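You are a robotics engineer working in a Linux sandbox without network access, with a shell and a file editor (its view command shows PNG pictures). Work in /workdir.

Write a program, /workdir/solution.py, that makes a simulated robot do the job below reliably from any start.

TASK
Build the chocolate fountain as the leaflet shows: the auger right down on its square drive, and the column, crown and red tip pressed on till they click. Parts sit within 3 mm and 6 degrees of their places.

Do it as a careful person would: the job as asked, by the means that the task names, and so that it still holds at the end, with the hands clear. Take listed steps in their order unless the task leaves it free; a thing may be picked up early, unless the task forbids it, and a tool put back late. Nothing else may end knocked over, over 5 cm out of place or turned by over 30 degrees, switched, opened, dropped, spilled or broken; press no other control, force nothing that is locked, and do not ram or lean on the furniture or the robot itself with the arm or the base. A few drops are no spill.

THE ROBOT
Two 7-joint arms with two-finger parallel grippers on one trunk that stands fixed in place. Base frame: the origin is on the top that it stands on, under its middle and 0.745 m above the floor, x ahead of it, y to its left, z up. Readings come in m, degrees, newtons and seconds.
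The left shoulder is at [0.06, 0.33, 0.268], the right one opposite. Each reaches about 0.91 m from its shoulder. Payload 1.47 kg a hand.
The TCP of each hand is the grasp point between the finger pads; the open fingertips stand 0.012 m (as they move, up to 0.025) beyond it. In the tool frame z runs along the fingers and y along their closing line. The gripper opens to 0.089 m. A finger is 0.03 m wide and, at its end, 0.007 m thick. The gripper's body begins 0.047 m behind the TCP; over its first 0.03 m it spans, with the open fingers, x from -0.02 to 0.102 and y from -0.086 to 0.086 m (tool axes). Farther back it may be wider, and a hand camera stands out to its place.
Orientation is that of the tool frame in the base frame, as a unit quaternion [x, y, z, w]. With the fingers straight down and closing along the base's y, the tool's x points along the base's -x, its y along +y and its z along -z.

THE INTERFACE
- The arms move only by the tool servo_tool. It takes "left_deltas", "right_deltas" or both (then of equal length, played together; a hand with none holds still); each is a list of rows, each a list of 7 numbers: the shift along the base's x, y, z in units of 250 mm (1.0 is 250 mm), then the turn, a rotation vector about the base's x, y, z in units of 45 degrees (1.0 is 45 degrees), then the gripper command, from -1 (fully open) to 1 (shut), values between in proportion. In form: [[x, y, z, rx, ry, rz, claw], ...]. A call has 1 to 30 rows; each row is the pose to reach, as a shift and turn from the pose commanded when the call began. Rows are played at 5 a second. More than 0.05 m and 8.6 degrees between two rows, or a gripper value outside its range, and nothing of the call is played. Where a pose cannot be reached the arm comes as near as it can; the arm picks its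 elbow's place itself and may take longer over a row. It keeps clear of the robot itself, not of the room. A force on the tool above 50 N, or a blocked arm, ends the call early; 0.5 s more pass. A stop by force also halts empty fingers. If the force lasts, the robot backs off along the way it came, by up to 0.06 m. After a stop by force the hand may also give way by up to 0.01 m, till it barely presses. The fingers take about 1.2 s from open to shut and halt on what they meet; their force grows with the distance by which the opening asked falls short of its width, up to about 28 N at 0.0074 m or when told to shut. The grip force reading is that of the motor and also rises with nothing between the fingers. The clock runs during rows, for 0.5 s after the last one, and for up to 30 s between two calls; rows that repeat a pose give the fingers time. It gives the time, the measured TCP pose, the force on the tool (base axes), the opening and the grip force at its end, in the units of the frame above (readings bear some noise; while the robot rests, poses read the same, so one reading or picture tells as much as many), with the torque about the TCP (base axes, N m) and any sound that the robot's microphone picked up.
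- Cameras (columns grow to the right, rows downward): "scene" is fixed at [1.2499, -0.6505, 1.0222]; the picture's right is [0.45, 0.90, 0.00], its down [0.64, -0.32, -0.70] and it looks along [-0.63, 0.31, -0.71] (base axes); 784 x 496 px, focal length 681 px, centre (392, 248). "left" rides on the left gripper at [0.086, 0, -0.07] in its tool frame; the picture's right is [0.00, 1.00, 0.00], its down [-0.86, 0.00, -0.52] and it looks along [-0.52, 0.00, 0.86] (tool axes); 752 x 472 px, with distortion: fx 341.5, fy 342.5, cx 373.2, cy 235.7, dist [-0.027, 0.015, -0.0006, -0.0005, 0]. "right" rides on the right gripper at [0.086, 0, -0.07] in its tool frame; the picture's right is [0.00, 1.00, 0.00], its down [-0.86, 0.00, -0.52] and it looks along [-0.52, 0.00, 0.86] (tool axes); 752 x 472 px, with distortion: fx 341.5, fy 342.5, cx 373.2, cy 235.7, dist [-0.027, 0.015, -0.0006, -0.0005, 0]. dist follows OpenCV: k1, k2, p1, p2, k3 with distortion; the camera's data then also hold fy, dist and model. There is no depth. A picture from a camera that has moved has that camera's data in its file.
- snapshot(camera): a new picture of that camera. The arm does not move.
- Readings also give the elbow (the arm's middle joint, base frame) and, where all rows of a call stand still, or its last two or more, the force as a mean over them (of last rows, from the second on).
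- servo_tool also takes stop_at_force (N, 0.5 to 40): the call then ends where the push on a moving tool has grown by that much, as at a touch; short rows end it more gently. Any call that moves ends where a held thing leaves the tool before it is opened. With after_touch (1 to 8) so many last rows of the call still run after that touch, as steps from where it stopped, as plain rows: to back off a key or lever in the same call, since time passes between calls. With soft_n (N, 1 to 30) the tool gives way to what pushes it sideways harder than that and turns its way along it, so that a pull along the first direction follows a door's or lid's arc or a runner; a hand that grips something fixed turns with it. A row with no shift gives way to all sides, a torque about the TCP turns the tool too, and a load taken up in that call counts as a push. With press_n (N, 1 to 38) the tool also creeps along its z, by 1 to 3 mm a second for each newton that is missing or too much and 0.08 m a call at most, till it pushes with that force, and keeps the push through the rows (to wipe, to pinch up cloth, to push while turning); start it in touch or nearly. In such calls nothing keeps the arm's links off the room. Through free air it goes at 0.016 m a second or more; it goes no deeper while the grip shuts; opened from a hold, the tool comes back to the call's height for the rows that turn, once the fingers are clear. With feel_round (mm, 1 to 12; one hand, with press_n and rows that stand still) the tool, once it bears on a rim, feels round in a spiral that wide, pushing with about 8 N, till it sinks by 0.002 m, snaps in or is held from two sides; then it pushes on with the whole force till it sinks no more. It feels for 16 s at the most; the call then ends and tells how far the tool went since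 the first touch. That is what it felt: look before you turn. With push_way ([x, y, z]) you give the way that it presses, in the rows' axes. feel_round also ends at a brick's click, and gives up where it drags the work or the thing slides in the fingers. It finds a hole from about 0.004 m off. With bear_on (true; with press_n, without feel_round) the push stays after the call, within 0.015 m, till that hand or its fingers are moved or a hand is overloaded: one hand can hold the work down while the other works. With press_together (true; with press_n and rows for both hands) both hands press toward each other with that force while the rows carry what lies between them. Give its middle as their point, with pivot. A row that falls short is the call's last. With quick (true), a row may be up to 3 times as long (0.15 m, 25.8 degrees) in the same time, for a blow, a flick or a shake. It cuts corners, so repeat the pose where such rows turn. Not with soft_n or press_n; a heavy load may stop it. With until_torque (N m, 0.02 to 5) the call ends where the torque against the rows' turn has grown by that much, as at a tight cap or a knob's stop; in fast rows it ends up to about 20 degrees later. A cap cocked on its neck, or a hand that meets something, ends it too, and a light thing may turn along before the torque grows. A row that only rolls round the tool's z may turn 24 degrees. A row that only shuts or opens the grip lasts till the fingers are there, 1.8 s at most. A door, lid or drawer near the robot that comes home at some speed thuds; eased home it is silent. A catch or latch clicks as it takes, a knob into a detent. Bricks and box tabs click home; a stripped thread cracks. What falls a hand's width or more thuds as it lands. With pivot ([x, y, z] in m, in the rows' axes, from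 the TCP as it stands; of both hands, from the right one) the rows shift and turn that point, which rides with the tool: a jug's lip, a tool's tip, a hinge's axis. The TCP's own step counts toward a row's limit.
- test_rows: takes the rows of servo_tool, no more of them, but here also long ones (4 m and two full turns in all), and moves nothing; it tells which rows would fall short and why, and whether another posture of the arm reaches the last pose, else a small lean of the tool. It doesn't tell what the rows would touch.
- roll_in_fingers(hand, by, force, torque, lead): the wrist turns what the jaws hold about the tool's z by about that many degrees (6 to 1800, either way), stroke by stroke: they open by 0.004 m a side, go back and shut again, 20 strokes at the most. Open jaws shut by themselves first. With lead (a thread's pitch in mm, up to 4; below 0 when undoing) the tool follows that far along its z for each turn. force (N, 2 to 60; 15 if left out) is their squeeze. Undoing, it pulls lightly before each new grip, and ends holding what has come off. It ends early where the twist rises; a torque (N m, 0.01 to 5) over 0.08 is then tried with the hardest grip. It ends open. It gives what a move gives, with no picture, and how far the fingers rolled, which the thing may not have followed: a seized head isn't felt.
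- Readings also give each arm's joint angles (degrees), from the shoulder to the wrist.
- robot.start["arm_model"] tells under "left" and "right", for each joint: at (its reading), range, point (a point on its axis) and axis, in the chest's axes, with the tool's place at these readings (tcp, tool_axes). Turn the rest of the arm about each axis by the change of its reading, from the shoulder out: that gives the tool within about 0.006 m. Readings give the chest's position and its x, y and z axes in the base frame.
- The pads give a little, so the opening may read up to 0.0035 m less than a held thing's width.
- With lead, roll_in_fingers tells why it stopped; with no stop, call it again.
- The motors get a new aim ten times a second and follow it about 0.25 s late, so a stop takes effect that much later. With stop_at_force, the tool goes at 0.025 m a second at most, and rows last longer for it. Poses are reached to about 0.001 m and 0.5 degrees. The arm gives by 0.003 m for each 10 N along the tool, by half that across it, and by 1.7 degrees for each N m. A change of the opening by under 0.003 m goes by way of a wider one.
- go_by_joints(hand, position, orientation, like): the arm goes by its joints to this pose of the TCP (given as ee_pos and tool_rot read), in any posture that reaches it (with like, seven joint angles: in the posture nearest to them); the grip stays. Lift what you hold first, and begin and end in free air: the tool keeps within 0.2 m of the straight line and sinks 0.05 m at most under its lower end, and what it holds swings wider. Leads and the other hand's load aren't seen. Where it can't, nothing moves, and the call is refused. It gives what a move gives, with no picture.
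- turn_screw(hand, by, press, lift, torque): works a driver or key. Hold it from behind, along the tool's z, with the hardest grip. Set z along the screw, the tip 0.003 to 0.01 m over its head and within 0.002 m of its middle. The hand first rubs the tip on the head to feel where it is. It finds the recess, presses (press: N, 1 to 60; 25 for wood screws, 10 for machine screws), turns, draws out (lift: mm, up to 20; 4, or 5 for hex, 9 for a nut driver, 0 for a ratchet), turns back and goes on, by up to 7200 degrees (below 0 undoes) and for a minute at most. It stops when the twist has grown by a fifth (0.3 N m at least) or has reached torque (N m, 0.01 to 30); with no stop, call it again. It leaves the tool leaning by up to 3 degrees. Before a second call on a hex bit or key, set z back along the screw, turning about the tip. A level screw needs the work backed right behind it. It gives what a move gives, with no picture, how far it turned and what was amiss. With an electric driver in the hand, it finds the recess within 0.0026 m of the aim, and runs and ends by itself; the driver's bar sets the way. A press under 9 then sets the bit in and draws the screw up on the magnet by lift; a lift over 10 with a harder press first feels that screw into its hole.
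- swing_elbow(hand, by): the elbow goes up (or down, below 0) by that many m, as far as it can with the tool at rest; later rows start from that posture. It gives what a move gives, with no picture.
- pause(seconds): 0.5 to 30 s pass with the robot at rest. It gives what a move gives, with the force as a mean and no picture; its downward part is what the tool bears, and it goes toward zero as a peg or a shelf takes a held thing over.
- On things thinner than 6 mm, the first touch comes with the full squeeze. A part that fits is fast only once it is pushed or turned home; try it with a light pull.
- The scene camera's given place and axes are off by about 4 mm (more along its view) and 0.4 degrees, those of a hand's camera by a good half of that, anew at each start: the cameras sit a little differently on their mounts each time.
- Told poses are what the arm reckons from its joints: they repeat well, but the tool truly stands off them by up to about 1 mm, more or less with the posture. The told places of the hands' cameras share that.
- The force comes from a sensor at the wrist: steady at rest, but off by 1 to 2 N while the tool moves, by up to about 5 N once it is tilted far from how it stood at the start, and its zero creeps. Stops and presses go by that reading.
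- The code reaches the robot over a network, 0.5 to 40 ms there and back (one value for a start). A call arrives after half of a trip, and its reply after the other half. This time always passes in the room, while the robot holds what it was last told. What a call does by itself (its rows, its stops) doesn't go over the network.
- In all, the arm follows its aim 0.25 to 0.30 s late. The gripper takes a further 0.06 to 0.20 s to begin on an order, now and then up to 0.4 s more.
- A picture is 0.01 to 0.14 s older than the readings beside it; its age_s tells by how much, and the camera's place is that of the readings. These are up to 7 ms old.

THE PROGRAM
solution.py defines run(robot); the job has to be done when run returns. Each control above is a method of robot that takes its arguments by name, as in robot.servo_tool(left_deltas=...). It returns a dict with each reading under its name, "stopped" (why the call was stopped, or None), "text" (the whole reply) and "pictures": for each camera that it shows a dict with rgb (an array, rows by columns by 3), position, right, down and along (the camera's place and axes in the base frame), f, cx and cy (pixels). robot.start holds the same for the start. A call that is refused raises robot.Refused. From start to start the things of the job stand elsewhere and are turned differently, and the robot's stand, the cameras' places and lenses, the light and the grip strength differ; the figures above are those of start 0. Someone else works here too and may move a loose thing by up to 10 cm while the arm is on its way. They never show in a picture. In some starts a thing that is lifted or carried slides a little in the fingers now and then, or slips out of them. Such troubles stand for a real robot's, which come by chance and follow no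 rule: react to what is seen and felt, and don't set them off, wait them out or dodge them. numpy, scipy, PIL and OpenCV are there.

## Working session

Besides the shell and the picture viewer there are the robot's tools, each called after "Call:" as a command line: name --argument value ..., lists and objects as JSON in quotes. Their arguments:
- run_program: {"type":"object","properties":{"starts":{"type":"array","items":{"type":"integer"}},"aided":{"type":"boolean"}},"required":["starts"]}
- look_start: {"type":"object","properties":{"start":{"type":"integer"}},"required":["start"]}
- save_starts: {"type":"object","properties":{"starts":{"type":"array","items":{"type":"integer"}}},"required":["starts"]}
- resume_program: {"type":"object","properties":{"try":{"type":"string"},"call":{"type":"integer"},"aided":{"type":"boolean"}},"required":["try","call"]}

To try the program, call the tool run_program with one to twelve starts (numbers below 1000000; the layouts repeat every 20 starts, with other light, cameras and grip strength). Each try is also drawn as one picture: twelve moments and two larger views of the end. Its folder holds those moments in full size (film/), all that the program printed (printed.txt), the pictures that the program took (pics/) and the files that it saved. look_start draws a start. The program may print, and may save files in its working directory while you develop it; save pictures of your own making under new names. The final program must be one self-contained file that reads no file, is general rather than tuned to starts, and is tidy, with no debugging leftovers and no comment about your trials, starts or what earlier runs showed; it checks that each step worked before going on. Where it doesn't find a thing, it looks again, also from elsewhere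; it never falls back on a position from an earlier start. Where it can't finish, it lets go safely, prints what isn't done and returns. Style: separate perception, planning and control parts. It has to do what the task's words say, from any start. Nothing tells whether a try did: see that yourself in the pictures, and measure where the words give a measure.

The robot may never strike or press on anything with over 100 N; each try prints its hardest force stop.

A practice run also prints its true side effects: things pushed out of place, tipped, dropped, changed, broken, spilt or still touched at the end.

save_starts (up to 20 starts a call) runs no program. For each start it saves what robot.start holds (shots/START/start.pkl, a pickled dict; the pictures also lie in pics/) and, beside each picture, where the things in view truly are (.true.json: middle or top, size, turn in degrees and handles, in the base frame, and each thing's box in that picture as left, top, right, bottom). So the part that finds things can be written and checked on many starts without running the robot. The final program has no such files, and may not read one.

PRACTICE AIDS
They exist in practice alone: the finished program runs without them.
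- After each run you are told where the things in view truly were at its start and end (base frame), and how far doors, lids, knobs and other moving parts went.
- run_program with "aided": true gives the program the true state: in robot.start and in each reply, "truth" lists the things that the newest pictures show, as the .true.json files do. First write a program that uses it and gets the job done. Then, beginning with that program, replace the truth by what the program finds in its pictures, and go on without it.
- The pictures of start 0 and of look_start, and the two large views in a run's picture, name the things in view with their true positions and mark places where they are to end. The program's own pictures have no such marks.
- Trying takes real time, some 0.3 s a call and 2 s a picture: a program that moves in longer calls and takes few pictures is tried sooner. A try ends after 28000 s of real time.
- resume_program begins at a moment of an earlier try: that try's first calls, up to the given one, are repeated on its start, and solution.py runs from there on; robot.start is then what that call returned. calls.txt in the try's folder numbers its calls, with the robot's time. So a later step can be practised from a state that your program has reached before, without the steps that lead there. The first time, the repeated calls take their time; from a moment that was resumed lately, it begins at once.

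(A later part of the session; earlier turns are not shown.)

```bash
cd /workdir && cat src/a_head.py src/c_planning.py
```

```text
"""Builds the chocolate fountain with the right arm and its hand camera.

Every part is a solid of revolution of known section. Perception fits these sections to the edges in the
pictures, planning picks grips and ways that clear everything, and control moves the arm and feels each
part home. Lengths are in metres (sections in mm) and angles in degrees.
"""
from collections import Counter
from contextlib import suppress
from dataclasses import dataclass, field, replace
from functools import cached_property, lru_cache
from typing import NamedTuple

import cv2
import numpy as np
from scipy.ndimage import binary_fill_holes
from scipy.spatial.distance import cdist
from scipy.spatial.transform import Rotation

MM = 0.001
UP = np.array([0.0, 0.0, 1.0])


# ======================================================================================================
# Geometry and the things of the job
# ======================================================================================================

def unit(v):
    return v / np.maximum(np.linalg.norm(v, axis=-1, keepdims=True), 1e-12)


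def length(v):
    return float(np.linalg.norm(v))


def level(heading):
    """The level unit vector with this heading (or with each of many)."""
    return np.stack([np.cos(np.radians(heading)), np.sin(np.radians(heading)), 0.0 * heading], -1)


def heading_of(v):
    return np.degrees(np.arctan2(v[..., 1], v[..., 0]))


def angle_between(a, b):
    return float(np.degrees(np.arccos(np.clip(a @ b, -1, 1))))


def turn(rotation_vector):
    return Rotation.from_rotvec(rotation_vector).as_matrix()


def turn_onto(a, b):
    """The least rotation that takes direction a to direction b."""
    axis = np.cross(a, b)
    if length(axis) < 1e-9:
        axis = across(a)[0]
    return turn(unit(axis) * np.radians(angle_between(a, b)))


def across(axis):
    """Two unit vectors square to the axis (or to each of many axes) and to each other."""
    other = np.where(np.abs(axis[..., :1]) < 0.8, [1.0, 0.0, 0.0], [0.0, 1.0, 0.0])
    second = unit(np.cross(axis, other))
    return np.cross(second, axis), second


FINGERS_DOWN = np.diag([-1.0, 1.0, -1.0])


def attitude(heading, pitch, roll=0.0):
    """Tool axes: the camera looks along the heading, and the fingers lean that way by the pitch."""
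    return Rotation.from_euler('ZYX', [heading, -pitch, roll], degrees=True).as_matrix() @ FINGERS_DOWN


def attitude_angles(axes):
    return Rotation.from_matrix(axes @ FINGERS_DOWN).as_euler('ZYX', degrees=True) * [1, -1, 1]


@dataclass(frozen=True)
class Pose:
    """A place and axes (as columns) of the tool."""
    at: np.ndarray
    axes: np.ndarray

    def shifted(self, by):
        return Pose(self.at + by, self.axes)

    def turned(self, rotation, about):
        return Pose(about + rotation @ (self.at - about), rotation @ self.axes)

    def outward(self, points):
        return self.at + points @ self.axes.T

    def inward(self, points):
        return (points - self.at) @ self.axes


class Shape:
    """A solid of revolution.

    section: (radius, height) corners, up the outside and in over the top.
    creases: the corners that show as edges even within the outline; top: the corners that always show from above.
    proof: the least support by the pictures at which such a thing is taken to be there.
    """

    def __init__(self, name, colour, section, creases, top, proof=0.4):
        self.name, self.colour, self.proof = name, colour, proof
        self.section = np.array(section, float) * MM
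        self.creases = creases
        self.top = self.section[list(top)]
        self.radius, self.height = self.section.max(0)
        self.sides = np.roll(self.section, -1, 0) - self.section
        self.normals = unit(self.sides)[:, ::-1] * [1, -1]
        self.foot_radius = self.section[self.section[:, 1] < 2 * MM, 0].max()
        self.topples_at = np.degrees(np.arctan2(self.foot_radius, self.height / 2))


def tier(name, rim, bend, creases=(2, 4, 5, 6)):
    section = [(15.4, 0), (rim - 1.5, 0), (rim, 0.8), bend, (21, 13.8), (21, 26), (15.4, 26)]
    return Shape(name, 'steel', section, creases, top=(2, 5, 6))


BASE = Shape('base', 'steel', [(0, 0), (72, 0), (72, 50), (91, 80), (91.1, 83), (85.1, 83), (59, 53.7), (0, 53.7)],
             creases=(4, 5, 6), top=(4, 5))
COLUMN = Shape('column', 'steel', [(13.2, 0), (15, 0), (15, 160.3), (13.9, 162), (13.4, 162)], creases=(0, 1, 4), top=(2, 4))
AUGER = Shape('auger', 'white', [(0, 0), (9.7, 0), (9.7, 13.8), (6, 13.8), (6, 168), (4, 168), (4, 177), (3.1, 178),
                                 (0, 178)], creases=(1, 4, 7), top=(7,), proof=0.27)
SPACER = Shape('spacer', 'brown', [(16.6, 0), (21, 0), (21, 18), (16.3, 18), (15.5, 17), (15.5, 1)],
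               creases=(0, 1, 2, 3), top=(2, 3))
LARGE_TIER = tier('large tier', 60, (44, 8.6))
MEDIUM_TIER = tier('medium tier', 48, (38, 9))
SMALL_TIER = tier('small tier', 36, (31, 10), creases=(2, 3, 4, 5, 6))
CROWN = Shape('crown', 'copper', [(15.3, 0), (20, 0), (20, 9), (28, 15.2), (28, 18), (12.6, 10.5), (12.6, 8), (15.3, 8)],
              creases=(1, 3, 4, 5), top=(4, 5))
TIP = Shape('red tip', 'red', [(4.3, 0), (9, 0), (9, 14), (6, 18.8), (0, 20), (0, 10), (4.3, 10)],
            creases=(0, 1, 3), top=(1, 2, 3))
CUP = Shape('cup', 'steel', [(13, 0), (17, 0), (17, 45), (13, 45)], creases=(1, 2, 3), top=(2, 3), proof=0.3)
PEG = Shape('peg', 'steel', [(0, 0), (11.6, 0), (11.6, 22.6), (9.2, 25), (0, 25)], creases=(1, 3), top=(1, 2, 3))

# The helix round the auger's shaft.
FLIGHT_RADIUS, FLIGHT_PITCH, FLIGHT_HEIGHTS = 11.5 * MM, 24.4 * MM, (18 * MM, 140 * MM)


@dataclass(frozen=True, eq=False)
class Thing:
    """A shape somewhere: the middle of its foot, its axis, and how well the pictures bear that out."""
    shape: Shape
    foot: np.ndarray
    axis: np.ndarray = field(default_factory=UP.copy)
    support: float = 0.0

    def point(self, height):
        return self.foot + height * self.axis

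    @property
    def middle(self):
        return self.point(self.shape.height / 2)

    @property
    def tilt(self):
        return angle_between(self.axis, UP)

    def upturned(self):
        return replace(self, foot=self.point(self.shape.height), axis=-self.axis)

    def shifted(self, by):
        return replace(self, foot=self.foot + by)

    def turned(self, rotation, about):
        return replace(self, foot=about + rotation @ (self.foot - about), axis=rotation @ self.axis)

    def inward(self, pose):
        return replace(self, foot=pose.inward(self.foot), axis=self.axis @ pose.axes)

    def outward(self, pose):
        return replace(self, foot=pose.outward(self.foot), axis=pose.axes @ self.axis)


def along_outline(corners, spacing):
    """Points round a closed outline."""
    corners = np.array(corners, float)
    return np.vstack([np.linspace(a, b, int(length(b - a) / spacing) + 1, endpoint=False)
                      for a, b in zip(corners, np.roll(corners, -1, 0))])


def skin_points(thing, spacing=12 * MM, round_about=16):
    """Points on a thing's outside."""
    angles, (r, z) = np.linspace(0, 2 * np.pi, round_about, endpoint=False), along_outline(thing.shape.section, spacing).T
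    local = np.dstack([np.outer(np.cos(angles), r), np.outer(np.sin(angles), r), np.tile(z, (round_about, 1))])
    return thing.foot + local.reshape(-1, 3) @ np.array([*across(thing.axis), thing.axis])


FAR = 0.10


@lru_cache(maxsize=None)
def distance_table(shape):
    """Distances from the shape (below 0 within) by radius and height, in half millimetres. The auger's flight counts."""
    section = np.array([(0, 0), (11.5, 0), (11.5, 147), (6, 147), (6, 178), (0, 178)]) * MM if shape is AUGER \
        else shape.section
    solid = np.zeros(np.int32((section.max(0) + [FAR, 2 * FAR]) * 2000), np.uint8)
    cv2.fillPoly(solid, [np.int32(np.round((section + [0, FAR]) * 2000))[:, ::-1]], 1)
    return (cv2.distanceTransform(1 - solid, cv2.DIST_L2, 5) - cv2.distanceTransform(solid, cv2.DIST_L2, 5)) / 2000


def distance_from(things, points):
    """From each point to the nearest of the things, up to FAR."""
    nearest, box = np.full(points.shape[:-1], FAR), (points.reshape(-1, 3).min(0), points.reshape(-1, 3).max(0))
    for thing in things:
        if length(thing.middle - thing.middle.clip(*box)) < np.hypot(thing.shape.radius, thing.shape.height / 2) + FAR:
            table, local = distance_table(thing.shape), points - thing.foot
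            z = local @ thing.axis
            r = np.sqrt(np.maximum(np.einsum('...i,...i', local, local) - z ** 2, 0))
            nearest = np.minimum(nearest, table[np.minimum(r * 2000 + 0.5, table.shape[0] - 1).astype(int),
                                                np.clip((z + FAR) * 2000 + 0.5, 0, table.shape[1] - 1).astype(int)])
    return nearest


OPEN = 0.0887
CAMERA = np.array([0.086, 0.0, -0.07])


def fingertip(opening):
    """How far the fingertips stand beyond the TCP at this opening."""
    return np.sqrt(0.055 ** 2 - (opening / 2 - 0.0089) ** 2) - 0.030


def finger_links(opening):
    """Each finger's pad and linkage, as the corners of convex bodies in the tool's frame."""
    inner, end = opening / 2, fingertip(opening)
    pad = [(inner, end), (inner + 0.007, end), (inner + 0.016, end - 0.045), (inner, end - 0.045)]
    linkage = [(inner + 0.004, end - 0.035), (inner + 0.019, end - 0.040), (inner + 0.034, end - 0.064),
               (0.055, -0.085), (0.005, -0.085), (0.005, -0.062)]
    return [np.array([(x, side * y, z) for y, z in outline for x in (-half, half)])
            for outline, half in ((pad, 0.015), (linkage, 0.018)) for side in (-1, 1)]



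# ======================================================================================================
# Planning
# ======================================================================================================

@dataclass(frozen=True)
class Hold:
    """How a kind of part is gripped.

    width: between the fingers; band: the heights between which the part is that wide; gap: what the fingers open
    beyond that; height: of the pads' lowest corner over the foot; pitches: leans of the hand with which the part can
    be put on the fountain, the best first.
    """
    width: float
    band: tuple
    gap: float
    height: float
    pitches: tuple


RING_PITCHES = (42, 45)
HOLDS = {COLUMN: Hold(30 * MM, (60 * MM, 158 * MM), 20 * MM, 138 * MM, (10, 0, 18, -10)),
         AUGER: Hold(12 * MM, (149 * MM, 168 * MM), 26 * MM, 149 * MM, (10, 0, 20, 30)),
         SPACER: Hold(42 * MM, (0, 18 * MM), 20 * MM, 4 * MM, RING_PITCHES),
         LARGE_TIER: Hold(42 * MM, (14 * MM, 26 * MM), 20 * MM, 16 * MM, RING_PITCHES),
         MEDIUM_TIER: Hold(42 * MM, (14 * MM, 26 * MM), 20 * MM, 16 * MM, RING_PITCHES),
         SMALL_TIER: Hold(42 * MM, (14 * MM, 26 * MM), 20 * MM, 16 * MM, RING_PITCHES),
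         CROWN: Hold(56 * MM, (15 * MM, 18 * MM), 20 * MM, 6 * MM, (0, 15, -15, 30)),
         TIP: Hold(18 * MM, (0, 14 * MM), 20 * MM, 6.5 * MM, (0, 15, -15, 30))}
LET_GO = 10 * MM
ANY_PITCH = (0, 15, -15, 30, -30, 42, -42, 52, -52, 62)


@dataclass(frozen=True)
class Step:
    """A step of the leaflet: the part, and how high above the bowl's foot its own foot sits and first meets."""
    shape: Shape
    seat: float
    entry: float
    clicks: bool = False


STEPS = [Step(COLUMN, 54 * MM, 74 * MM, clicks=True), Step(AUGER, 54 * MM, 216 * MM),
         Step(SPACER, 74 * MM, 216 * MM), Step(LARGE_TIER, 92 * MM, 216 * MM),
         Step(SPACER, 118 * MM, 216 * MM), Step(MEDIUM_TIER, 136 * MM, 216 * MM),
         Step(SPACER, 162 * MM, 216 * MM), Step(SMALL_TIER, 180 * MM, 216 * MM),
         Step(CROWN, 208 * MM, 216 * MM, clicks=True), Step(TIP, 222 * MM, 232 * MM, clicks=True)]

SHOULDER = np.array([0.06, -0.33, 0.268])
HOME = Pose(np.array([0.33, -0.36, 0.38]), attitude(100, 0))
HIGH_UP = np.array([0.46, -0.36, 0.46])
TURNING_PLACES = [(0.36, -0.36), (0.36, -0.15), (0.62, -0.40)]
PARKED = np.array([0.27, 0.26, 0.42])
POSTS = [(SHOULDER[:2], 0.075, 0.2), ((0.05, 0.0), 0.06, 0.9), (PARKED[:2], 0.14, 0.9)]


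def posture(poses, swerve=0.0):
    """For each pose: the joint angles, elbow and wrist of the arm with its elbow up, and how much reach is left.

    With a swerve of 1 the elbow lies in the plane of the tool instead, where it tends to go at full stretch.
    """
    upper, fore, upper_bend, fore_bend = 0.2977, 0.3512, np.radians(10.16), np.radians(12.75)
    at, axes = np.array([pose.at for pose in poses]), np.array([pose.axes for pose in poses])
    x, z = axes[..., 0], axes[..., 2]
    forearm = unit((at - SHOULDER) * [1, 1, 0])

    def square_to(a, b):
        return unit(a - b * (a * b).sum(-1, keepdims=True))

    def signed(a, b, about):
        return np.degrees(np.arctan2((np.cross(a, b) * about).sum(1), (a * b).sum(1)))

    for _ in range(8):
        offset = square_to(forearm, z)
        wrist = at - 0.247 * z - 0.076 * offset
        line, span = unit(wrist - SHOULDER), np.linalg.norm(wrist - SHOULDER, axis=1, keepdims=True)
        bulge = unit((1 - swerve) * square_to(UP, line) - swerve * square_to(z, line))
        at_shoulder, at_wrist = (np.arccos(np.clip((a * a + span ** 2 - b * b) / (2 * a * span), -1, 1))
                                 for a, b in ((upper, fore), (fore, upper)))
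        forearm = line * np.cos(at_wrist + fore_bend) - bulge * np.sin(at_wrist + fore_bend)
    elbow = SHOULDER + upper * (line * np.cos(at_shoulder) + bulge * np.sin(at_shoulder))
    lift = np.degrees(np.arccos(line[:, 2:]) - at_shoulder - upper_bend)
    joints = np.c_[heading_of(line), lift, 0 * lift, np.degrees(at_shoulder + at_wrist + upper_bend + fore_bend),
                   signed(np.cross(bulge, line), np.cross(forearm, z), forearm),
                   np.degrees(np.arccos((forearm * z).sum(1).clip(-1, 1))), signed(offset, x, z)]
    return joints, elbow, wrist, np.minimum(0.643 - span[:, 0], np.linalg.norm((wrist - SHOULDER)[:, :2], axis=1) - 0.10)


def leeways(poses, roll=None):
    """For each pose: how far the arm is from each of its limits, in degrees (3 mm of reach count as one).

    Given the last joint's present angle, the poses count as a way that the arm goes in one piece.
    """
    low, high = np.array([-150, -105, -175, 0, -150, 15, -162]), np.array([120, 105, 175, 175, 150, 160, 162])
    joints, _, _, reach = posture(poses)
    if roll is not None:
        joints[:, 6] = np.unwrap(np.r_[roll, joints[:, 6]], period=360)[1:]
    return np.c_[np.minimum(joints - low, high - joints), reach / (3 * MM)]


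@lru_cache(maxsize=None)
def hand_points(opening, spacing):
    """Points on the fingers, the gripper's body and the camera, in the tool's frame."""
    bodies = [(corners[::2], corners[1] - corners[0]) for corners in finger_links(opening)]
    for outline, half in (([(-20, -47), (20, -47), (32, -80), (35, -125), (-35, -125), (-32, -80)], 50),
                          ([(-32, -80), (-56, -80), (-56, -117), (-32, -117)], 18),
< truncated lines 344-457 >
...:, 2])):
                if comfort < 0 or room < 0:
                    break
                grip = approach(world, pose, pose.shifted(0.06 * way), hold.width + gap, [thing])
                found.append(replace(grip, merit=grip.merit - cost - 0.08 * rank))
                if grip.slack > 6 * MM:
                    break
        found = best_first(found)
        if found and found[0].merit > 1.7:
            break
    return found


def judge_odd_grips(world, thing, values):
    """Tool places and axes for rows of (lean x, lean y, side, skew, height, aside, depth), and marks for them.

    The fingers lean so, close across the thing's axis but for the skew, and meet it at that height with that
    spot of the pads. The mark counts the room, the length of contact, and how well the thing could be stood up.
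    """
    shape, hold, end = thing.shape, HOLDS[thing.shape], fingertip(HOLDS[thing.shape].width)
    z = unit(np.c_[values[:, :2], -np.ones(len(values))])
    y = unit(np.cross(z, thing.axis)) * np.sign(values[:, 2:3])
    y = unit(y + values[:, 3:4] * np.cross(z, y))
    axes = np.stack([np.cross(y, z), y, z], 2)
    at = thing.point(values[:, 4:5]) - values[:, 5:6] * axes[..., 0] - (end - values[:, 6:7]) * z
    band = (thing.point(np.arange(*hold.band, 0.5 * MM)[:, None]) - at[:, None]) @ axes
    contact = 0.5 * MM * ((np.abs(band[..., 0]) < 13.5 * MM) & (np.abs(band[..., 2] - end + 0.02) < 18.5 * MM)).sum(1)
    firmness = np.minimum(contact / min(9 * MM, np.ptp(hold.band)), 1)
    closed = at[:, None] + np.vstack(finger_links(hold.width)) @ axes.transpose(0, 2, 1)
    drop = (3 * MM - ((closed - thing.foot) @ thing.axis).min(1)).clip(0)
    pitch = np.degrees(np.arctan2(-axes[..., 0] @ thing.axis, -z @ thing.axis))
    lean = np.maximum(pitch - 47, -66 - pitch).clip(0)
    risk = drop / (15 * MM) + lean / max(shape.topples_at, 30) + 0.2 * (pitch > max(hold.pitches) + 8)
    marks = np.where(firmness > 0.2, firmness - risk - 4 * np.abs(values[:, 4] - shape.height / 2), -np.inf)
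    poses = [Pose(*pair) for pair in zip(at, axes)]
    slack = np.minimum(leeways(poses).min(1) * 2 * MM, 2 * (world.board.above(closed).min(1) - 1.4 * MM))
    likely = np.argsort(-marks - slack.clip(max=0) / (5 * MM))[:1000]
    marks[np.isin(np.arange(len(marks)), likely, invert=True)] = -np.inf
    for some in np.array_split(likely, 5):
        points = carried(hand_points(round(hold.width + hold.gap / 2, 3), 12 * MM), [poses[k] for k in some])
        clear = world.distance(points, world.without(thing).things).min(1)
        narrow = np.minimum(distance_from([thing], points), world.board.above(points)).min(1)
        room = world.arm_room([poses[k] for k in some])
        slack[some] = np.min([slack[some], room - 8 * MM, clear - 3.5 * MM, 2 * (narrow - 1.4 * MM)], 0)
    return at, axes, marks + np.interp(slack / MM, [-100, -2, 0.5, 5], [-100, -0.6, 0, 0.5])


def odd_grips(world, thing):
    """Ways to grip a thing that has fallen or is hemmed in, the best first: many random ones climb to their best."""
    hold, random, found = HOLDS[thing.shape], np.random.default_rng(0), []
    low, high = np.transpose([(-2, 2), (-2, 2), (-1, 1), (-0.12, 0.12), hold.band, (-13 * MM, 13 * MM), (2 * MM, 25 * MM)])
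    for way_up in (thing, thing.upturned()) if thing.shape is SPACER else (thing,):
        here = world.without(thing).with_loose(way_up)
        values = random.uniform(low, high, (12000, 7))
        values[:, :2] *= random.random((len(values), 1)) ** 0.7
        for step in (0.1, 0.07, 0.05, 0.03, 0.02, 0.02):
            best = values[peaks(judge_odd_grips(here, way_up, values)[2], values[:, :3] * [1, 1, 0.2], 0.15, 24)]
            values = best[:, None] + random.normal(size=(len(best), 25, 7)) * np.linspace(0, step, 25)[:, None] * (high - low)
            values = values.reshape(-1, 7).clip(low, high)
        at, axes, marks = judge_odd_grips(here, way_up, values)
        for k in peaks(marks, values[:, :3] * [1, 1, 0.2], 0.15, 12):
            pose = Pose(at[k], axes[k])
            ways = [approach(here, pose, pose.shifted(0.06 * way), hold.width + gap, [way_up])
                    for gap, way in ((hold.gap, UP), (hold.gap / 2, UP), (hold.gap / 2, -pose.axes[:, 2]))]
            way = max(ways, key=lambda way: min(way.slack, 3 * MM))
            found.append(replace(way, merit=marks[k] + 0.1 * way.merit - 1))
    return best_first(found, least_slack=-4.5 * MM)


def any_grips(world, thing):
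    return grips(world, thing, ANY_PITCH) or odd_grips(world, thing)


def pitch_of(held):
    """The hand's pitch at which the held thing stands upright."""
    return np.degrees(np.arctan2(-held.axis[0], -held.axis[2]))


def bring(held, goal, axes):
    """The tool's pose, as near these axes as may be, that brings a held thing (in the tool's frame) to the goal."""
    axes = turn_onto(axes @ held.axis, goal.axis) @ axes
    return Pose(goal.foot - axes @ held.foot, axes)


def placings(world, held, goal, rise, headings=HEADINGS, close_by=()):
    """The ways to lower a held thing to the goal from this much higher and to let go there, the best first."""
    poses = [bring(held, goal, attitude(heading, pitch_of(held))) for heading in headings]
    return best_first(approach(world, pose, pose.shifted(rise * UP), HOLDS[held.shape].width + LET_GO, close_by)
                      for pose, comfort in zip(poses, leeways(poses).min(1)) if comfort >= 0)


def nudges(shape, axes):
    """Shifts with which to try one after another if a held part meets an edge, mostly along the pads."""
    sideways, step = unit(axes[:, 1] * [1, 1, 0]), {TIP: 1, AUGER: 4}.get(shape, 1.5) * MM
    steps = np.array([(0, 0), (0, 0), (-1, 0), (1, 0), (0, 1), (0, -1), (-2, 0), (2, 0)])
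    return step * steps @ [np.cross(sideways, UP), sideways]


def release_height(world, held):
    """How high above the bowl's foot the held part is let go: at its seat, unless the fingers can't go so low."""
    step = STEPS[world.done]
    if step.shape is not AUGER:
        return step.seat
    pads = np.vstack(finger_links(HOLDS[AUGER].width)[:2])
    return max(step.seat, step.entry + 3 * MM - ((pads - held.foot) @ held.axis).min())


def fittings(world, held, headings=HEADINGS):
    """The ways to put the held part on the fountain, from just above all that stands there."""
    steepest = 100 if held.shape is AUGER else max(HOLDS[held.shape].pitches) + 8
    if held.shape is not STEPS[world.done].shape or pitch_of(held) > steepest:
        return []
    top = max(thing.foot[2] + thing.shape.height for thing in world.fountain)
    goal = Thing(held.shape, world.base.point(release_height(world, held)), world.base.axis)
    return placings(world, held, goal, top + 14 * MM - goal.foot[2], headings, world.fountain[1:])


def touches(world, opening, height):
    """The ways to bring upright fingertips down to this height on the fountain's axis."""
    poses = [Pose(world.base.point(height + fingertip(opening)), attitude(heading, 0)) for heading in HEADINGS]
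    judged = [approach(world, pose.shifted(0.012 * UP), pose.shifted(0.03 * UP), opening, world.fountain) for pose in poses]
    return best_first(replace(way, pose=pose) for way, pose in zip(judged, poses))


def world_at(world, thing):
    """The world as it will be when this loose part's turn comes, at the latest."""
    turn_of = {step.shape: number for number, step in enumerate(STEPS)}
    later = [other for other in world.loose if turn_of[other.shape] > turn_of[thing.shape]]
    return replace(world, done=max(turn_of[thing.shape], world.done), loose=(thing, *later))


def barred_later(world):
    """A loose part that is easier to grip now than it will be with the column in the way, and its grips."""
    for thing in world.loose:
        if thing.shape not in (COLUMN, AUGER):
            later = max((grip.merit for grip in grips(world_at(world, thing), thing, ANY_PITCH)), default=0)
            options = any_grips(world, thing) if later < 1 else []
            if options and options[0].merit > later + 0.2:
                return thing, options
    return None, []


def next_pick(world):
    """The loose part for the next step and its grips. Failing good ones for putting it on, any will do to move it."""
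    shape = STEPS[world.done].shape
    parts = [thing for thing in world.loose if thing.shape is shape]
    offers = [(thing, grips(world, thing, HOLDS[shape].pitches), 0.5) for thing in parts]
    if not any(options and options[0].merit > 1 for _, options, _ in offers):
        offers += [(thing, grips(world, thing, ANY_PITCH), 0) for thing in parts]
    if not any(options for _, options, _ in offers):
        offers += [(thing, odd_grips(world, thing), 0) for thing in parts]
    return max((offer for offer in offers if offer[1]), key=lambda offer: offer[1][0].merit + offer[2],
               default=(None, []))[:2]


def as_let_go(held):
    """Where the held part will stand, in the tool's frame, if it is let go as upright and as low as the hand allows."""
    shape, skin, hand = held.shape, skin_points(held), hand_points(HOLDS[held.shape].width, 9 * MM)
    offers = []
    for lean in np.arange(0, 180, 2):
        up = turn([0, -np.copysign(np.radians(lean), pitch_of(held)), 0]) @ held.axis
        lowest = (skin @ up).min()
        floor = min(lowest, (hand @ up).min() - 3 * MM, -0.26 * up[2] - 0.07)
        risk = min(lean / shape.topples_at, 1.5) + (lowest - floor) / (15 * MM)
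        offers.append((risk, Thing(shape, held.middle - up * (held.middle @ up - floor), up)))
    return min(offers, key=lambda offer: offer[0])[1]


def free_spots(world, held, near):
    """Ways to stand the held part on the board where it can be gripped well when its turn comes, the best first."""
    shape, places = held.shape, ground_grid(*WORKSPACE, 0.025).reshape(-1, 3) + UP * Board.HEIGHT
    if shape is AUGER:
        return [way for cup in world.fixed if cup.shape is CUP
                for way in placings(world, held, Thing(AUGER, cup.foot), CUP.height + 12 * MM)]
    places = places[world.board.beyond(places)[0] < -shape.foot_radius - 0.012]
    gap = np.min([np.linalg.norm((places - thing.middle)[:, :2], axis=1) - thing.shape.radius
                  for thing in world.things], 0) - shape.radius
    marks = np.where(gap > 0.008, gap.clip(0, 0.05) - 0.04 * np.linalg.norm(places - near, axis=1), -np.inf)
    found = []
    for k in peaks(marks, places, 0.03, 40):
        thing = Thing(shape, places[k])
        ways = placings(world, held, thing, 0.04)[:3]
        again = grips(world_at(world, thing), thing, HOLDS[shape].pitches) if ways else []
        found += [replace(way, merit=way.merit + (again[0].merit if again else -1)) for way in ways]
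        if any(way.merit > 3.5 for way in found):
            break
    return best_first(found)


def glide(stances, step=0.02, angle=8):
    """Poses along (x, y, z, heading, pitch, roll) waypoints, no more than this step and angle apart."""
    fine = [stances[0]]
    for a, b in zip(stances, stances[1:]):
        count = int(np.ceil(max(length(b[:3] - a[:3]) / step, length(b[3:] - a[3:]) / angle) - 0.01))
        fine += list(np.linspace(a, b, count + 1)[1:])
    fine = np.array(fine)
    axes = Rotation.from_euler('ZYX', fine[:, 3:] * [1, -1, 1], degrees=True).as_matrix() @ FINGERS_DOWN
    return [Pose(stance[:3], frame) for stance, frame in zip(fine, axes)]


def passable(world, poses, roll, points, margin):
    """Whether the arm can go along the poses with these points clear by the margin; near the ends less will do.

    The wrist has to stay well bent on the way, since a nearly straight one may flip over.
    """
    leeway = leeways(poses, roll)
    needed = np.min([leeway[0], leeway[-1], [0, 0, 0, 0, 0, 14, 0, 0]], 0) - 3
    if (leeway < needed).any() or leeway[-1].min() < -3:
        return False
    swept = carried(points, poses)
    clear = np.minimum(world.distance(swept, world.things), world.board.above(swept)).min(1)
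    gone = np.r_[0, np.cumsum(np.linalg.norm(np.diff(swept, axis=0), axis=2).max(1))]
    for needed, values in ((margin, clear), (0.6 * margin, world.arm_room(poses))):
        near_ends = np.minimum(values[0] + 0.1 * (gone - 0.06).clip(0), values[-1] + 0.1 * (gone[-1] - gone - 0.06).clip(0))
        if (values < np.minimum(needed, near_ends - 3 * MM)).any():
            return False
    return True


def effort(stances):
    """About how many rows the way along these waypoints takes."""
    steps = np.diff(stances, axis=0)
    return (np.maximum(np.linalg.norm(steps[:, :3], axis=1) / 0.02, np.linalg.norm(steps[:, 3:], axis=1) / 7) + 2).sum()


def route(world, start, goal, roll, points, margin):
    """Poses along a short clear way to the goal: a plain one, or else one with its corners moved. None if there is none."""
    a, b = (np.r_[pose.at, attitude_angles(pose.axes)] for pose in (start, goal))
    swing, low = (b[3] - a[3] + 180) % 360 - 180, max(a[2], b[2])
    options = []
    for turning in (swing, swing - np.copysign(360, swing)):
        b = np.r_[b[:3], a[3] + turning, b[4:]]
        for z in np.arange(low, max(low, 0.42) + 0.04, 0.04):
            up, down = (np.r_[end[:2], z, end[3:]] for end in (a, b))
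            options += [[a, up, down, b], [a, (up + b) / 2 + np.r_[0, 0, z - b[2], 0, 0, 0] / 2, b]]
            for place in TURNING_PLACES:
                first, second = (np.r_[place, z, end[3:]] for end in (a, b))
                options += [[a, up, (first + second) / 2, down, b], [a, up, first, second, down, b],
                            [a, first, second, b]]
    options, random = sorted(options, key=effort), np.random.default_rng(0)
    options += [[a, *(stances[1:-1] + random.normal(size=(len(stances) - 2, 6)) * [0.05, 0.05, 0.01, 20, 10, 0]), stances[-1]]
                for stances in options for _ in range(2)]
    for stances in options:
        if passable(world, glide(stances), roll, points, margin):
            return [pose for p, q in zip(stances, stances[1:]) if length(p - q) > 1e-4 for pose in glide([p, q], 0.04)]
    return None


def legs(world, poses):
    """A way, cut into short legs where the stretched arm passes something narrowly."""
    tight = np.flatnonzero((world.arm_room(poses) < 0.045) & (posture(poses)[3] < 0.08))
    cuts = sorted({0, *(tight // 3 * 3), len(poses)})
    return [poses[a:b] for a, b in zip(cuts, cuts[1:])]


def camera_at(place, heading, pitch):
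    axes = attitude(heading, pitch)
    return Pose(np.array(place) - axes @ CAMERA, axes)


ROUNDS_OF_LOOKS = [
    [camera_at((0.64, -0.13, 0.40), 180, -12), camera_at((0.70, -0.42, 0.38), 100, -8),
     camera_at((0.50, -0.43, 0.33), 90, 22), camera_at((0.26, -0.36, 0.40), 70, 0),
     camera_at((0.36, -0.12, 0.40), 100, -28)],
    [camera_at((0.36, -0.16, 0.39), 200, -20), camera_at((0.42, -0.14, 0.36), 270, -10),
     camera_at((0.68, -0.14, 0.36), 270, -10), camera_at((0.62, -0.30, 0.38), 45, 5),
     camera_at((0.42, -0.34, 0.38), 150, -15)]]
```

```bash
cd /workdir && cat dev/hooks.py && for d in runs/01[4-9]_* runs/02[02]_*; do if [ -f $d/log.txt ]; then echo -n "$(basename $d): $(grep -o 'HEARD.*' $d/log.txt | grep -o 'snap\|pop' | tr '\n' ' ') | "; fi; done; echo; grep -n HEARD runs/018_start207/log.txt; sed -n 1,3p runs/018_start207/calls.txt
```

```text
# ---------------------------------------------------------------- dev hooks (not in the final file)
import time as _time, pickle as _pickle, traceback as _tb, sys as _sys
np.set_printoptions(precision=1, suppress=True, linewidth=250)
_L = open('log.txt', 'w'); _S = dict(t=0, n=0, calls=0, truth=None, w0=_time.time(), job=None)
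_NM = {'white auger': AUGER, 'brown spacer': SPACER, 'large fountain tier': LARGE_TIER, 'medium fountain tier': MEDIUM_TIER, 'small fountain tier': SMALL_TIER,
       'fountain column': COLUMN, 'copper crown': CROWN, 'red auger tip': TIP, 'chocolate fountain base': BASE}
def _log(*a):
    print('%5.1f #%d' % (_S['t'], _S['calls']), *a, file=_L, flush=True)
def _th(t):
    if t is None: return 'None'
    s = '%s@%s t%.1f s%.2f' % (t.shape.name, t.foot * 1e3, t.tilt, t.support)
    tr = [x for x in (_S['truth'] or []) if _NM.get(x['name']) is t.shape]
    if tr:
        x = min(tr, key=lambda x: length(t.middle - x['centre'])); s += ' err%s tt%d' % ((t.middle - x['centre']) * 1e3, x['tilt'])
    return s
def _caller(k=2):
    f = _sys._getframe(k); out = []
    while f and len(out) < 3:
        if not f.f_code.co_name.startswith(('_', '<')) and f.f_code.co_name not in ('play', 'act', 'build', 'run'): out.append(f.f_code.co_name)
        f = f.f_back
    return '<'.join(out)
_note = Arm.note
def _n(self, r):
    _note(self, r)
    if r is self.robot.start: return
    _S['t'] = r['time_s']; _S['calls'] += 1; j = _S['job']
    h = ' foot%s' % (j.held.outward(self.pose).foot * 1e3) if j and j.held else ''
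    _log(_caller(), self.pose.at * 1e3, attitude_angles(self.pose.axes), 'F', self.force, 'w%.1f' % (self.opening * 1e3), 'q', self.joints.astype(int).tolist() if 'travel' in _caller() or 'follow' in _caller() else '', h,
         (r['stopped'] or '')[:70], ('HEARD ' + str(r['heard'])) if r.get('heard') else '')
Arm.note = _n
def _look(self):
    r = self.robot.snapshot(camera='right'); _S['calls'] += 1; _S['truth'] = r.get('truth'); _S['n'] += 1
    if 'survey' in _caller(): _S.setdefault('all', {}).update({(x['name'], *np.round(x['centre'], 2)): x for x in r.get('truth') or []}); _S['truth'] = list(_S['all'].values())
    p = r['pictures']['right']
    _pickle.dump(dict(pic={k: v for k, v in p.items() if k != 'rgb'}, at=self.arm.pose.at, axes=self.arm.pose.axes, w=float(self.arm.opening), mount=self.mount.error, truth=r.get('truth'),
                      jpg=cv2.imencode('.png', p['rgb'])[1], who=_caller(),
                      held=self.held and (self.held.shape.name, self.held.foot, self.held.axis), done=self.world.done,
                      things=[(t.shape.name, t.foot, t.axis) for t in self.world.things]), open('v%03d.pkl' % _S['n'], 'wb'))
    _log('LOOK', _S['n'], _caller())
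    return View(p, self.arm.pose, float(self.arm.opening), self.mount)
Job.look = _look
_locate = locate
def locate(belief, views, *a, **k):
    r = _locate(belief, views, *a, **k)
    if len(views) == 1 or 'on_fountain' in _caller(): _log('   locate', _caller(), _th(r), 'moved', (r.middle - belief.thing.middle) * 1e3, '%.1fdeg' % angle_between(r.axis, belief.thing.axis))
    return r
_ff = find_fountain
def find_fountain(*a):
    r = _ff(*a); _log('   fountain', _th(a[0][0].shifted(r[0])), 's%.2f' % r[1]); return r
_fh = find_in_hand
def find_in_hand(held, view, others):
    r = _fh(held, view, others); a, b = held.outward(view.tool), r.outward(view.tool)
    _log('   inhand', _th(b), 'moved', (b.middle - a.middle) * 1e3, '%.1fdeg' % angle_between(a.axis, b.axis)); return r
_fl = find_fallen
def find_fallen(shape, views, world):
    r = _fl(shape, views, world); _log('   fallen', shape.name, _th(r)); return r
_fo = find_on_fountain
def find_on_fountain(seated, views, others, proof):
    r = _fo(seated, views, others, proof); _log('   on fountain', seated.shape.name, r); return r
_sv = Job.survey
def _survey(self):
    _sv(self); _log('SURVEY mount', self.mount.error[:3] * 1e3, np.degrees(self.mount.error[3:]) * 10, 'done', self.world.done)
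    _S['truth'] = list(_S.pop('all', {}).values())
    for t in [self.world.base, *self.world.loose, *self.world.fixed]: _log('   ', _th(t))
Job.survey = _survey
_hv = Job.hover
def _hover(self, ways):
    w = _hv(self, ways); _log('HOVER', _caller(), 'k', [x is w for x in ways].index(True), 'merit %.2f slack %.1f' % (w.merit, w.slack * 1e3)); return w
Job.hover = _hover
_si = Setback.__init__
def _sinit(self, *a): _si(self, *a); _log('SETBACK', *a)
Setback.__init__ = _sinit
_ji = Job.__init__
def _jinit(self, robot): _S['job'] = self; _ji(self, robot)
Job.__init__ = _jinit
_run = run
def run(robot):
    try: _run(robot)
    except Exception: _log(_tb.format_exc()); print(_tb.format_exc()[-700:])
    print('t', _S['t'], 'wall %d' % (_time.time() - _S['w0']), 'looks', _S['n'])
import os as _os, re as _re
_START = int((_re.findall(r'start(\d+)', _os.getcwd()) or [0])[-1]); _R = np.random.default_rng(_START); _S['drop'] = False
_play = Arm.play
def _pl(self, poses, **o):
    if _S['drop'] and len(poses) > 3:
        _S['drop'] = False; j = _S['job']; poses = subdivide([self.pose, *poses], 0.047, 8.3)[1:]
        k = int(_R.integers(1, len(poses))) if j.held.shape is not COLUMN else max(len(poses) // 2, 3)
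        if k > 24: _play(self, poses[:k - 20]); poses = poses[k - 20:]; k = 20
        poses = poses[:k + 4]; wide = 1 - 2 * (HOLDS[j.held.shape].width + 8 * MM) / OPEN
        rows = [[*((p.at - self.pose.at) / 0.25), *(Rotation.from_matrix(p.axes @ self.pose.axes.T).as_rotvec(degrees=True) / 45), wide if i >= k - 2 else 1] for i, p in enumerate(poses)]
        _log('FORCED DROP', j.held.shape.name, 'near', j.held.outward(poses[min(k, len(poses) - 1)]).foot * 1e3)
        self.note(self.robot.servo_tool(right_deltas=np.array(rows).tolist())); _play(self, [self.pose] * 4); self.set_opening(0)
        return False
    return _play(self, poses, **o)
Arm.play = _pl
def _collect(self):
    self.survey()
    while self.world.done < (0, 1, 3, 5)[_START % 4]: self.act()
    for shape in (AUGER, COLUMN, TIP, CROWN, SPACER, SPACER, SPACER, SMALL_TIER, MEDIUM_TIER, LARGE_TIER):
        try:
            for _ in range(2):
                th = [t for t in self.world.loose if t.shape is shape]
                if th and not self.held: self.take(th[0], any_grips(self.world, th[0]))
            if not self.held: continue
            top = max(t.foot[2] + t.shape.height for t in self.world.fountain) + 0.014
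            ways = placings(self.world, self.held, Thing(shape, np.r_[self.world.base.foot[:2], top]), 0.001, close_by=self.world.fountain)
            _S['drop'] = True; self.hover(ways)
        except Setback:
            _S['drop'] = False
            if self.held: self.let_go()
            if th: self.world = self.world.without(th[0])
            self.come_out()
    _log('COLLECTED')
    for poses in ROUNDS_OF_LOOKS: [self.look() for pose in poses if self.travel(pose, OPEN)]
if 1000 <= _START < 2000: Job.build = _collect
if 2000 <= _START < 3000:
    _K = (_START // 20) % 10; _po = Job.put_on; _S['armed'] = True; _act = Job.act
    def _put_on(self, ways):
        if self.world.done == _K and _S['armed']: _S['armed'] = False; _S['drop'] = True
        _po(self, ways)
    def _a(self):
        if self.world.done > _K: raise Unfinished('TEST OVER')
        _act(self)
    Job.put_on = _put_on; Job.act = _a
if 3000 <= _START < 4000:
    _K = (_START // 20) % 10; _po = Job.put_on; _S['armed'] = True; _act = Job.act
    def _put_on(self, ways):
        if self.world.done == _K and _S['armed']:
            _S['armed'] = False; self.hover(ways); r = self.held.shape.radius
            self.arm.move(self.arm.pose.shifted(level(_R.uniform(0, 360)) * _R.uniform(0.004, 0.016 if r < 0.02 else 0.03) + UP * _R.uniform(0, 0.025)))
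            _log('FORCED DROP', self.held.shape.name, 'near', self.held.outward(self.arm.pose).foot * 1e3)
            self.arm.set_opening(HOLDS[self.held.shape].width + 8 * MM); _play(self.arm, [self.arm.pose] * 4); self.arm.set_opening(0); self.check_grip()
        _po(self, ways)
    def _a(self):
        if self.world.done > _K: raise Unfinished('TEST OVER')
        _act(self)
    Job.put_on = _put_on; Job.act = _a
014_start60: snap snap snap  | 014_start62: snap snap snap  | 014_start63: snap snap snap  | 014_start66: snap snap snap  | 014_start67: snap  | 014_start68: snap snap snap  | 014_start69: snap snap snap  | 014_start71: snap snap snap pop  | 014_start73: snap snap snap  | 014_start74: snap snap snap  | 014_start75: snap snap snap  | 014_start77: snap pop snap pop  | 015_start2001: snap  | 015_start2004: snap  | 015_start2025: snap  | 015_start2030: snap  | 015_start2052: snap  | 015_start2076: snap  | 015_start2118: snap  | 015_start2159: snap  | 015_start2170: snap snap  | 015_start2181: snap snap snap  | 015_start87: snap snap snap  | 015_start97: snap  | 016_start117: snap snap snap  | 016_start2002: snap  | 016_start2005: snap  | 016_start2008: snap  | 016_start2013: snap  | 016_start2016: snap  | 016_start2023: snap  | 016_start2025: snap  | 016_start2036: snap  | 017_start2021: snap  | 017_start2023: snap  | 017_start2025: snap  | 017_start2028: snap  | 017_start2030: snap  | 017_start2036: snap  | 018_start200: snap snap snap pop  | 018_start201: snap snap snap  | 018_start202: snap snap snap  | 018_start203: snap  | 018_start204: snap snap snap  | 018_start205: snap snap snap  | 018_start206: snap snap snap  | 018_start207: snap snap snap  | 018_start208: snap snap snap  | 018_start209: snap snap snap  | 018_start210: snap snap snap  | 018_start211: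 snap snap snap  | 019_start212: snap snap snap  | 019_start213: snap snap snap  | 019_start214: snap snap snap  | 019_start215: snap snap snap  | 019_start216: snap snap snap  | 019_start217: snap snap snap  | 019_start218: snap snap snap  | 019_start219: snap snap snap  | 019_start220: snap snap snap  | 019_start221: snap snap snap  | 019_start222: snap snap snap  | 019_start223: snap snap snap  | 020_start2043: snap  | 020_start2050: snap  | 020_start2056: snap  | 020_start2061: snap  | 020_start2064: snap  | 020_start2068: snap  | 020_start2073: snap  | 020_start2079: snap  | 020_start2089: snap  | 020_start2102: snap  | 020_start2106: snap  | 020_start2115: snap  | 022_start3162: snap snap  | 022_start3165: snap snap  | 022_start3171: snap snap  | 022_start3178: snap snap  | 022_start3180: snap snap  | 022_start3181: snap snap snap  | 022_start3183: snap snap  | 022_start3184: snap snap snap  | 022_start3187: snap snap pop snap  | 022_start3193: snap snap snap  | 022_start3196: snap snap snap  | 
76:107.3 #50 feel<press<go_home [ 491.6 -255.6  229.3] [-149.9    9.8   -0.5] F [-0.4  0.2 -2. ] w29.9 q   foot[ 490.5 -256.    63.9] stopped in row 12 (right hand): the force on the tool changed by as mu HEARD snap
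329:400.7 #226 feel<press<go_home [ 490.1 -256.1  245.9] [135.    0.3   0.2] F [-1.2 -0.7  0.7] w54.0 q   foot[ 491.1 -255.   217.8] stopped in row 9 (right hand): the force on the tool changed by as muc HEARD snap
356:426.7 #243 feel<press<go_home [ 492.3 -254.7  263.6] [59.8  0.4 -0.4] F [-0.8 -0.6  1. ] w17.3 q   foot[ 491.9 -254.7  231.4] stopped in row 11 (right hand): the force on the tool changed by as mu HEARD snap
1 2.1 s servo_tool
2 8.1 s servo_tool
3 8.1 s snapshot
```

```bash
cd /workdir && sed -n 105,225p src/c_planning.py
```

```text
    bodies = [(corners[::2], corners[1] - corners[0]) for corners in finger_links(opening)]
    for outline, half in (([(-20, -47), (20, -47), (32, -80), (35, -125), (-35, -125), (-32, -80)], 50),
                          ([(-32, -80), (-56, -80), (-56, -117), (-32, -117)], 18),
                          ([(76, -76), (96, -64), (106, -83), (86, -95), (35, -120), (35, -100)], 45)):
        bodies.append(([(x * MM, -half * MM, z * MM) for x, z in outline], np.array([0, 2 * half * MM, 0])))
    return np.vstack([along_outline(outline, spacing) + share * depth for outline, depth in bodies
                      for share in np.linspace(0, 1, int(length(depth) / spacing) + 2)])


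@dataclass(frozen=True)
class World:
    """What is known of the table: the bowl, how many steps are done, what else stands about, and what was not there."""
    board: Board = Board((0, 0), 0, (0, 0))
    leaflet: Leaflet = Leaflet((9, 9), 0)
    base: Thing = None
    done: int = 0
    loose: tuple = ()
    fixed: tuple = ()
    missed: tuple = ()

    def seated(self, step):
        return Thing(step.shape, self.base.point(step.seat), self.base.axis)

    @cached_property
    def fountain(self):
        return [self.base, *map(self.seated, STEPS[:self.done])] if self.base else []

    @property
    def things(self):
        return [*self.fountain, *self.loose, *self.fixed]

    def without(self, thing):
        return replace(self, loose=tuple(other for other in self.loose if other is not thing))

    def with_loose(self, thing):
        return replace(self, loose=(*self.loose, thing))

    def distance(self, points, things):
        """From each point to the nearest of these things, the leaflet and the robot's own parts, up to FAR."""
        nearest = self.leaflet.beyond(points)
        for centre, radius, height in POSTS:
            beside = np.linalg.norm(points[..., :2] - centre, axis=-1) - radius
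            nearest = np.minimum(nearest, np.maximum(beside, points[..., 2] - height))
        return np.minimum(nearest, distance_from(things, points))

    def arm_room(self, poses):
        """For each pose: the arm's least distance from all things."""
        _, elbow, wrist, reach = posture(poses)
        neck, top = (np.array([pose.at - back * pose.axes[:, 2] for pose in poses]) for back in (0.15, 0.26))
        _, other_elbow, other_wrist, _ = posture(poses, np.interp(reach, [0.02, 0.10], [1, 0])[:, None])
        centres = np.concatenate([np.linspace(a, b, n, axis=1) for a, b, n in
                                  ((neck, top, 5), (top, wrist, 3), (wrist, elbow, 12), (other_wrist, other_elbow, 12))], 1)
        radii = np.r_[np.full(5, 0.045), np.full(3, 0.055), np.tile(np.linspace(0.06, 0.07, 12), 2)]
        return (np.minimum(self.distance(centres, self.things), self.board.above(centres)) - radii).min(1)


def carried(points, poses):
    return np.array([pose.outward(points) for pose in poses])


def subdivide(poses, step, angle):
    """The poses, with more put between them so that no step or turn is greater than this."""
    fine = [poses[0]]
    for a, b in zip(poses, poses[1:]):
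        swing = Rotation.from_matrix(b.axes @ a.axes.T).as_rotvec()
        count = int(max(length(b.at - a.at) / step, np.degrees(length(swing)) / angle) - 1e-6) + 1
        fine += [Pose(a.at + (b.at - a.at) * k / count, turn(swing * k / count) @ a.axes) for k in range(1, count + 1)]
    return fine


@dataclass(frozen=True)
class Approach:
    """A pose at a thing, the pose from which the hand goes straight there, and the fingers' opening.

    slack: the least room on that way beyond the usual margins; merit: from 0 to 2, where there is plenty.
    """
    pose: Pose
    hover: Pose
    opening: float
    slack: float
    merit: float


def approach(world, pose, hover, opening, close_by):
    """Judges the way from hover to pose, on which the hand may pass the things close_by narrowly."""
    poses = subdivide([hover, pose], 0.02, 8)
    comfort, room = leeways(poses).min(), world.arm_room(poses).min()
    points = carried(hand_points(round(opening, 3), 9 * MM), poses)
    clear = world.distance(points, [thing for thing in world.things if thing not in close_by]).min()
    narrow = min(distance_from(close_by, points).min(), world.board.above(points).min())
    slack = min(comfort * 2 * MM, room - 8 * MM, clear - 3.5 * MM, 2 * (narrow - 1.4 * MM))
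    merit = min(clear / 0.02, 1) + 0.6 * min(comfort / 25, 1) + 0.4 * min(room / 0.025, 1)
    return Approach(pose, hover, opening, slack, merit)


def best_first(ways, least_slack=0.0):
    return sorted((way for way in ways if way.slack >= least_slack), key=lambda way: -way.merit)


def grip_pose(thing, heading, pitch):
    """The tool's pose for gripping the thing as usual; the angles count as if the thing stood upright."""
    hold, axes, side = HOLDS[thing.shape], attitude(heading, pitch), 1 if pitch >= 0 else -1
    corner = UP * hold.height - side * level(heading) * 15 * MM * max(1 - abs(pitch) / 50, 0.16)
    upright = Pose(thing.foot + corner - axes @ [side * 15 * MM, 0, fingertip(hold.width)], axes)
    return upright.turned(turn_onto(UP, thing.axis), thing.foot)


HEADINGS = np.arange(0, 360, 15)


def grips(world, thing, pitches):
    """The ways to grip a loose thing with these pitches, from above or along the fingers, the best first."""
    hold, found = HOLDS[thing.shape], []
    for rank, pitch in enumerate(pitches if thing.tilt < FALLEN else ()):
        poses = [grip_pose(thing, heading, pitch) for heading in HEADINGS]
        for pose, comfort, room in zip(poses, leeways(poses).min(1), world.arm_room(poses)):
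            for cost, gap, way in ((0, hold.gap, UP), (0.2, hold.gap / 2, UP), (0.3, hold.gap / 2, -pose.axes[:, 2])):
                if comfort < 0 or room < 0:
                    break
                grip = approach(world, pose, pose.shifted(0.06 * way), hold.width + gap, [thing])
                found.append(replace(grip, merit=grip.merit - cost - 0.08 * rank))
```

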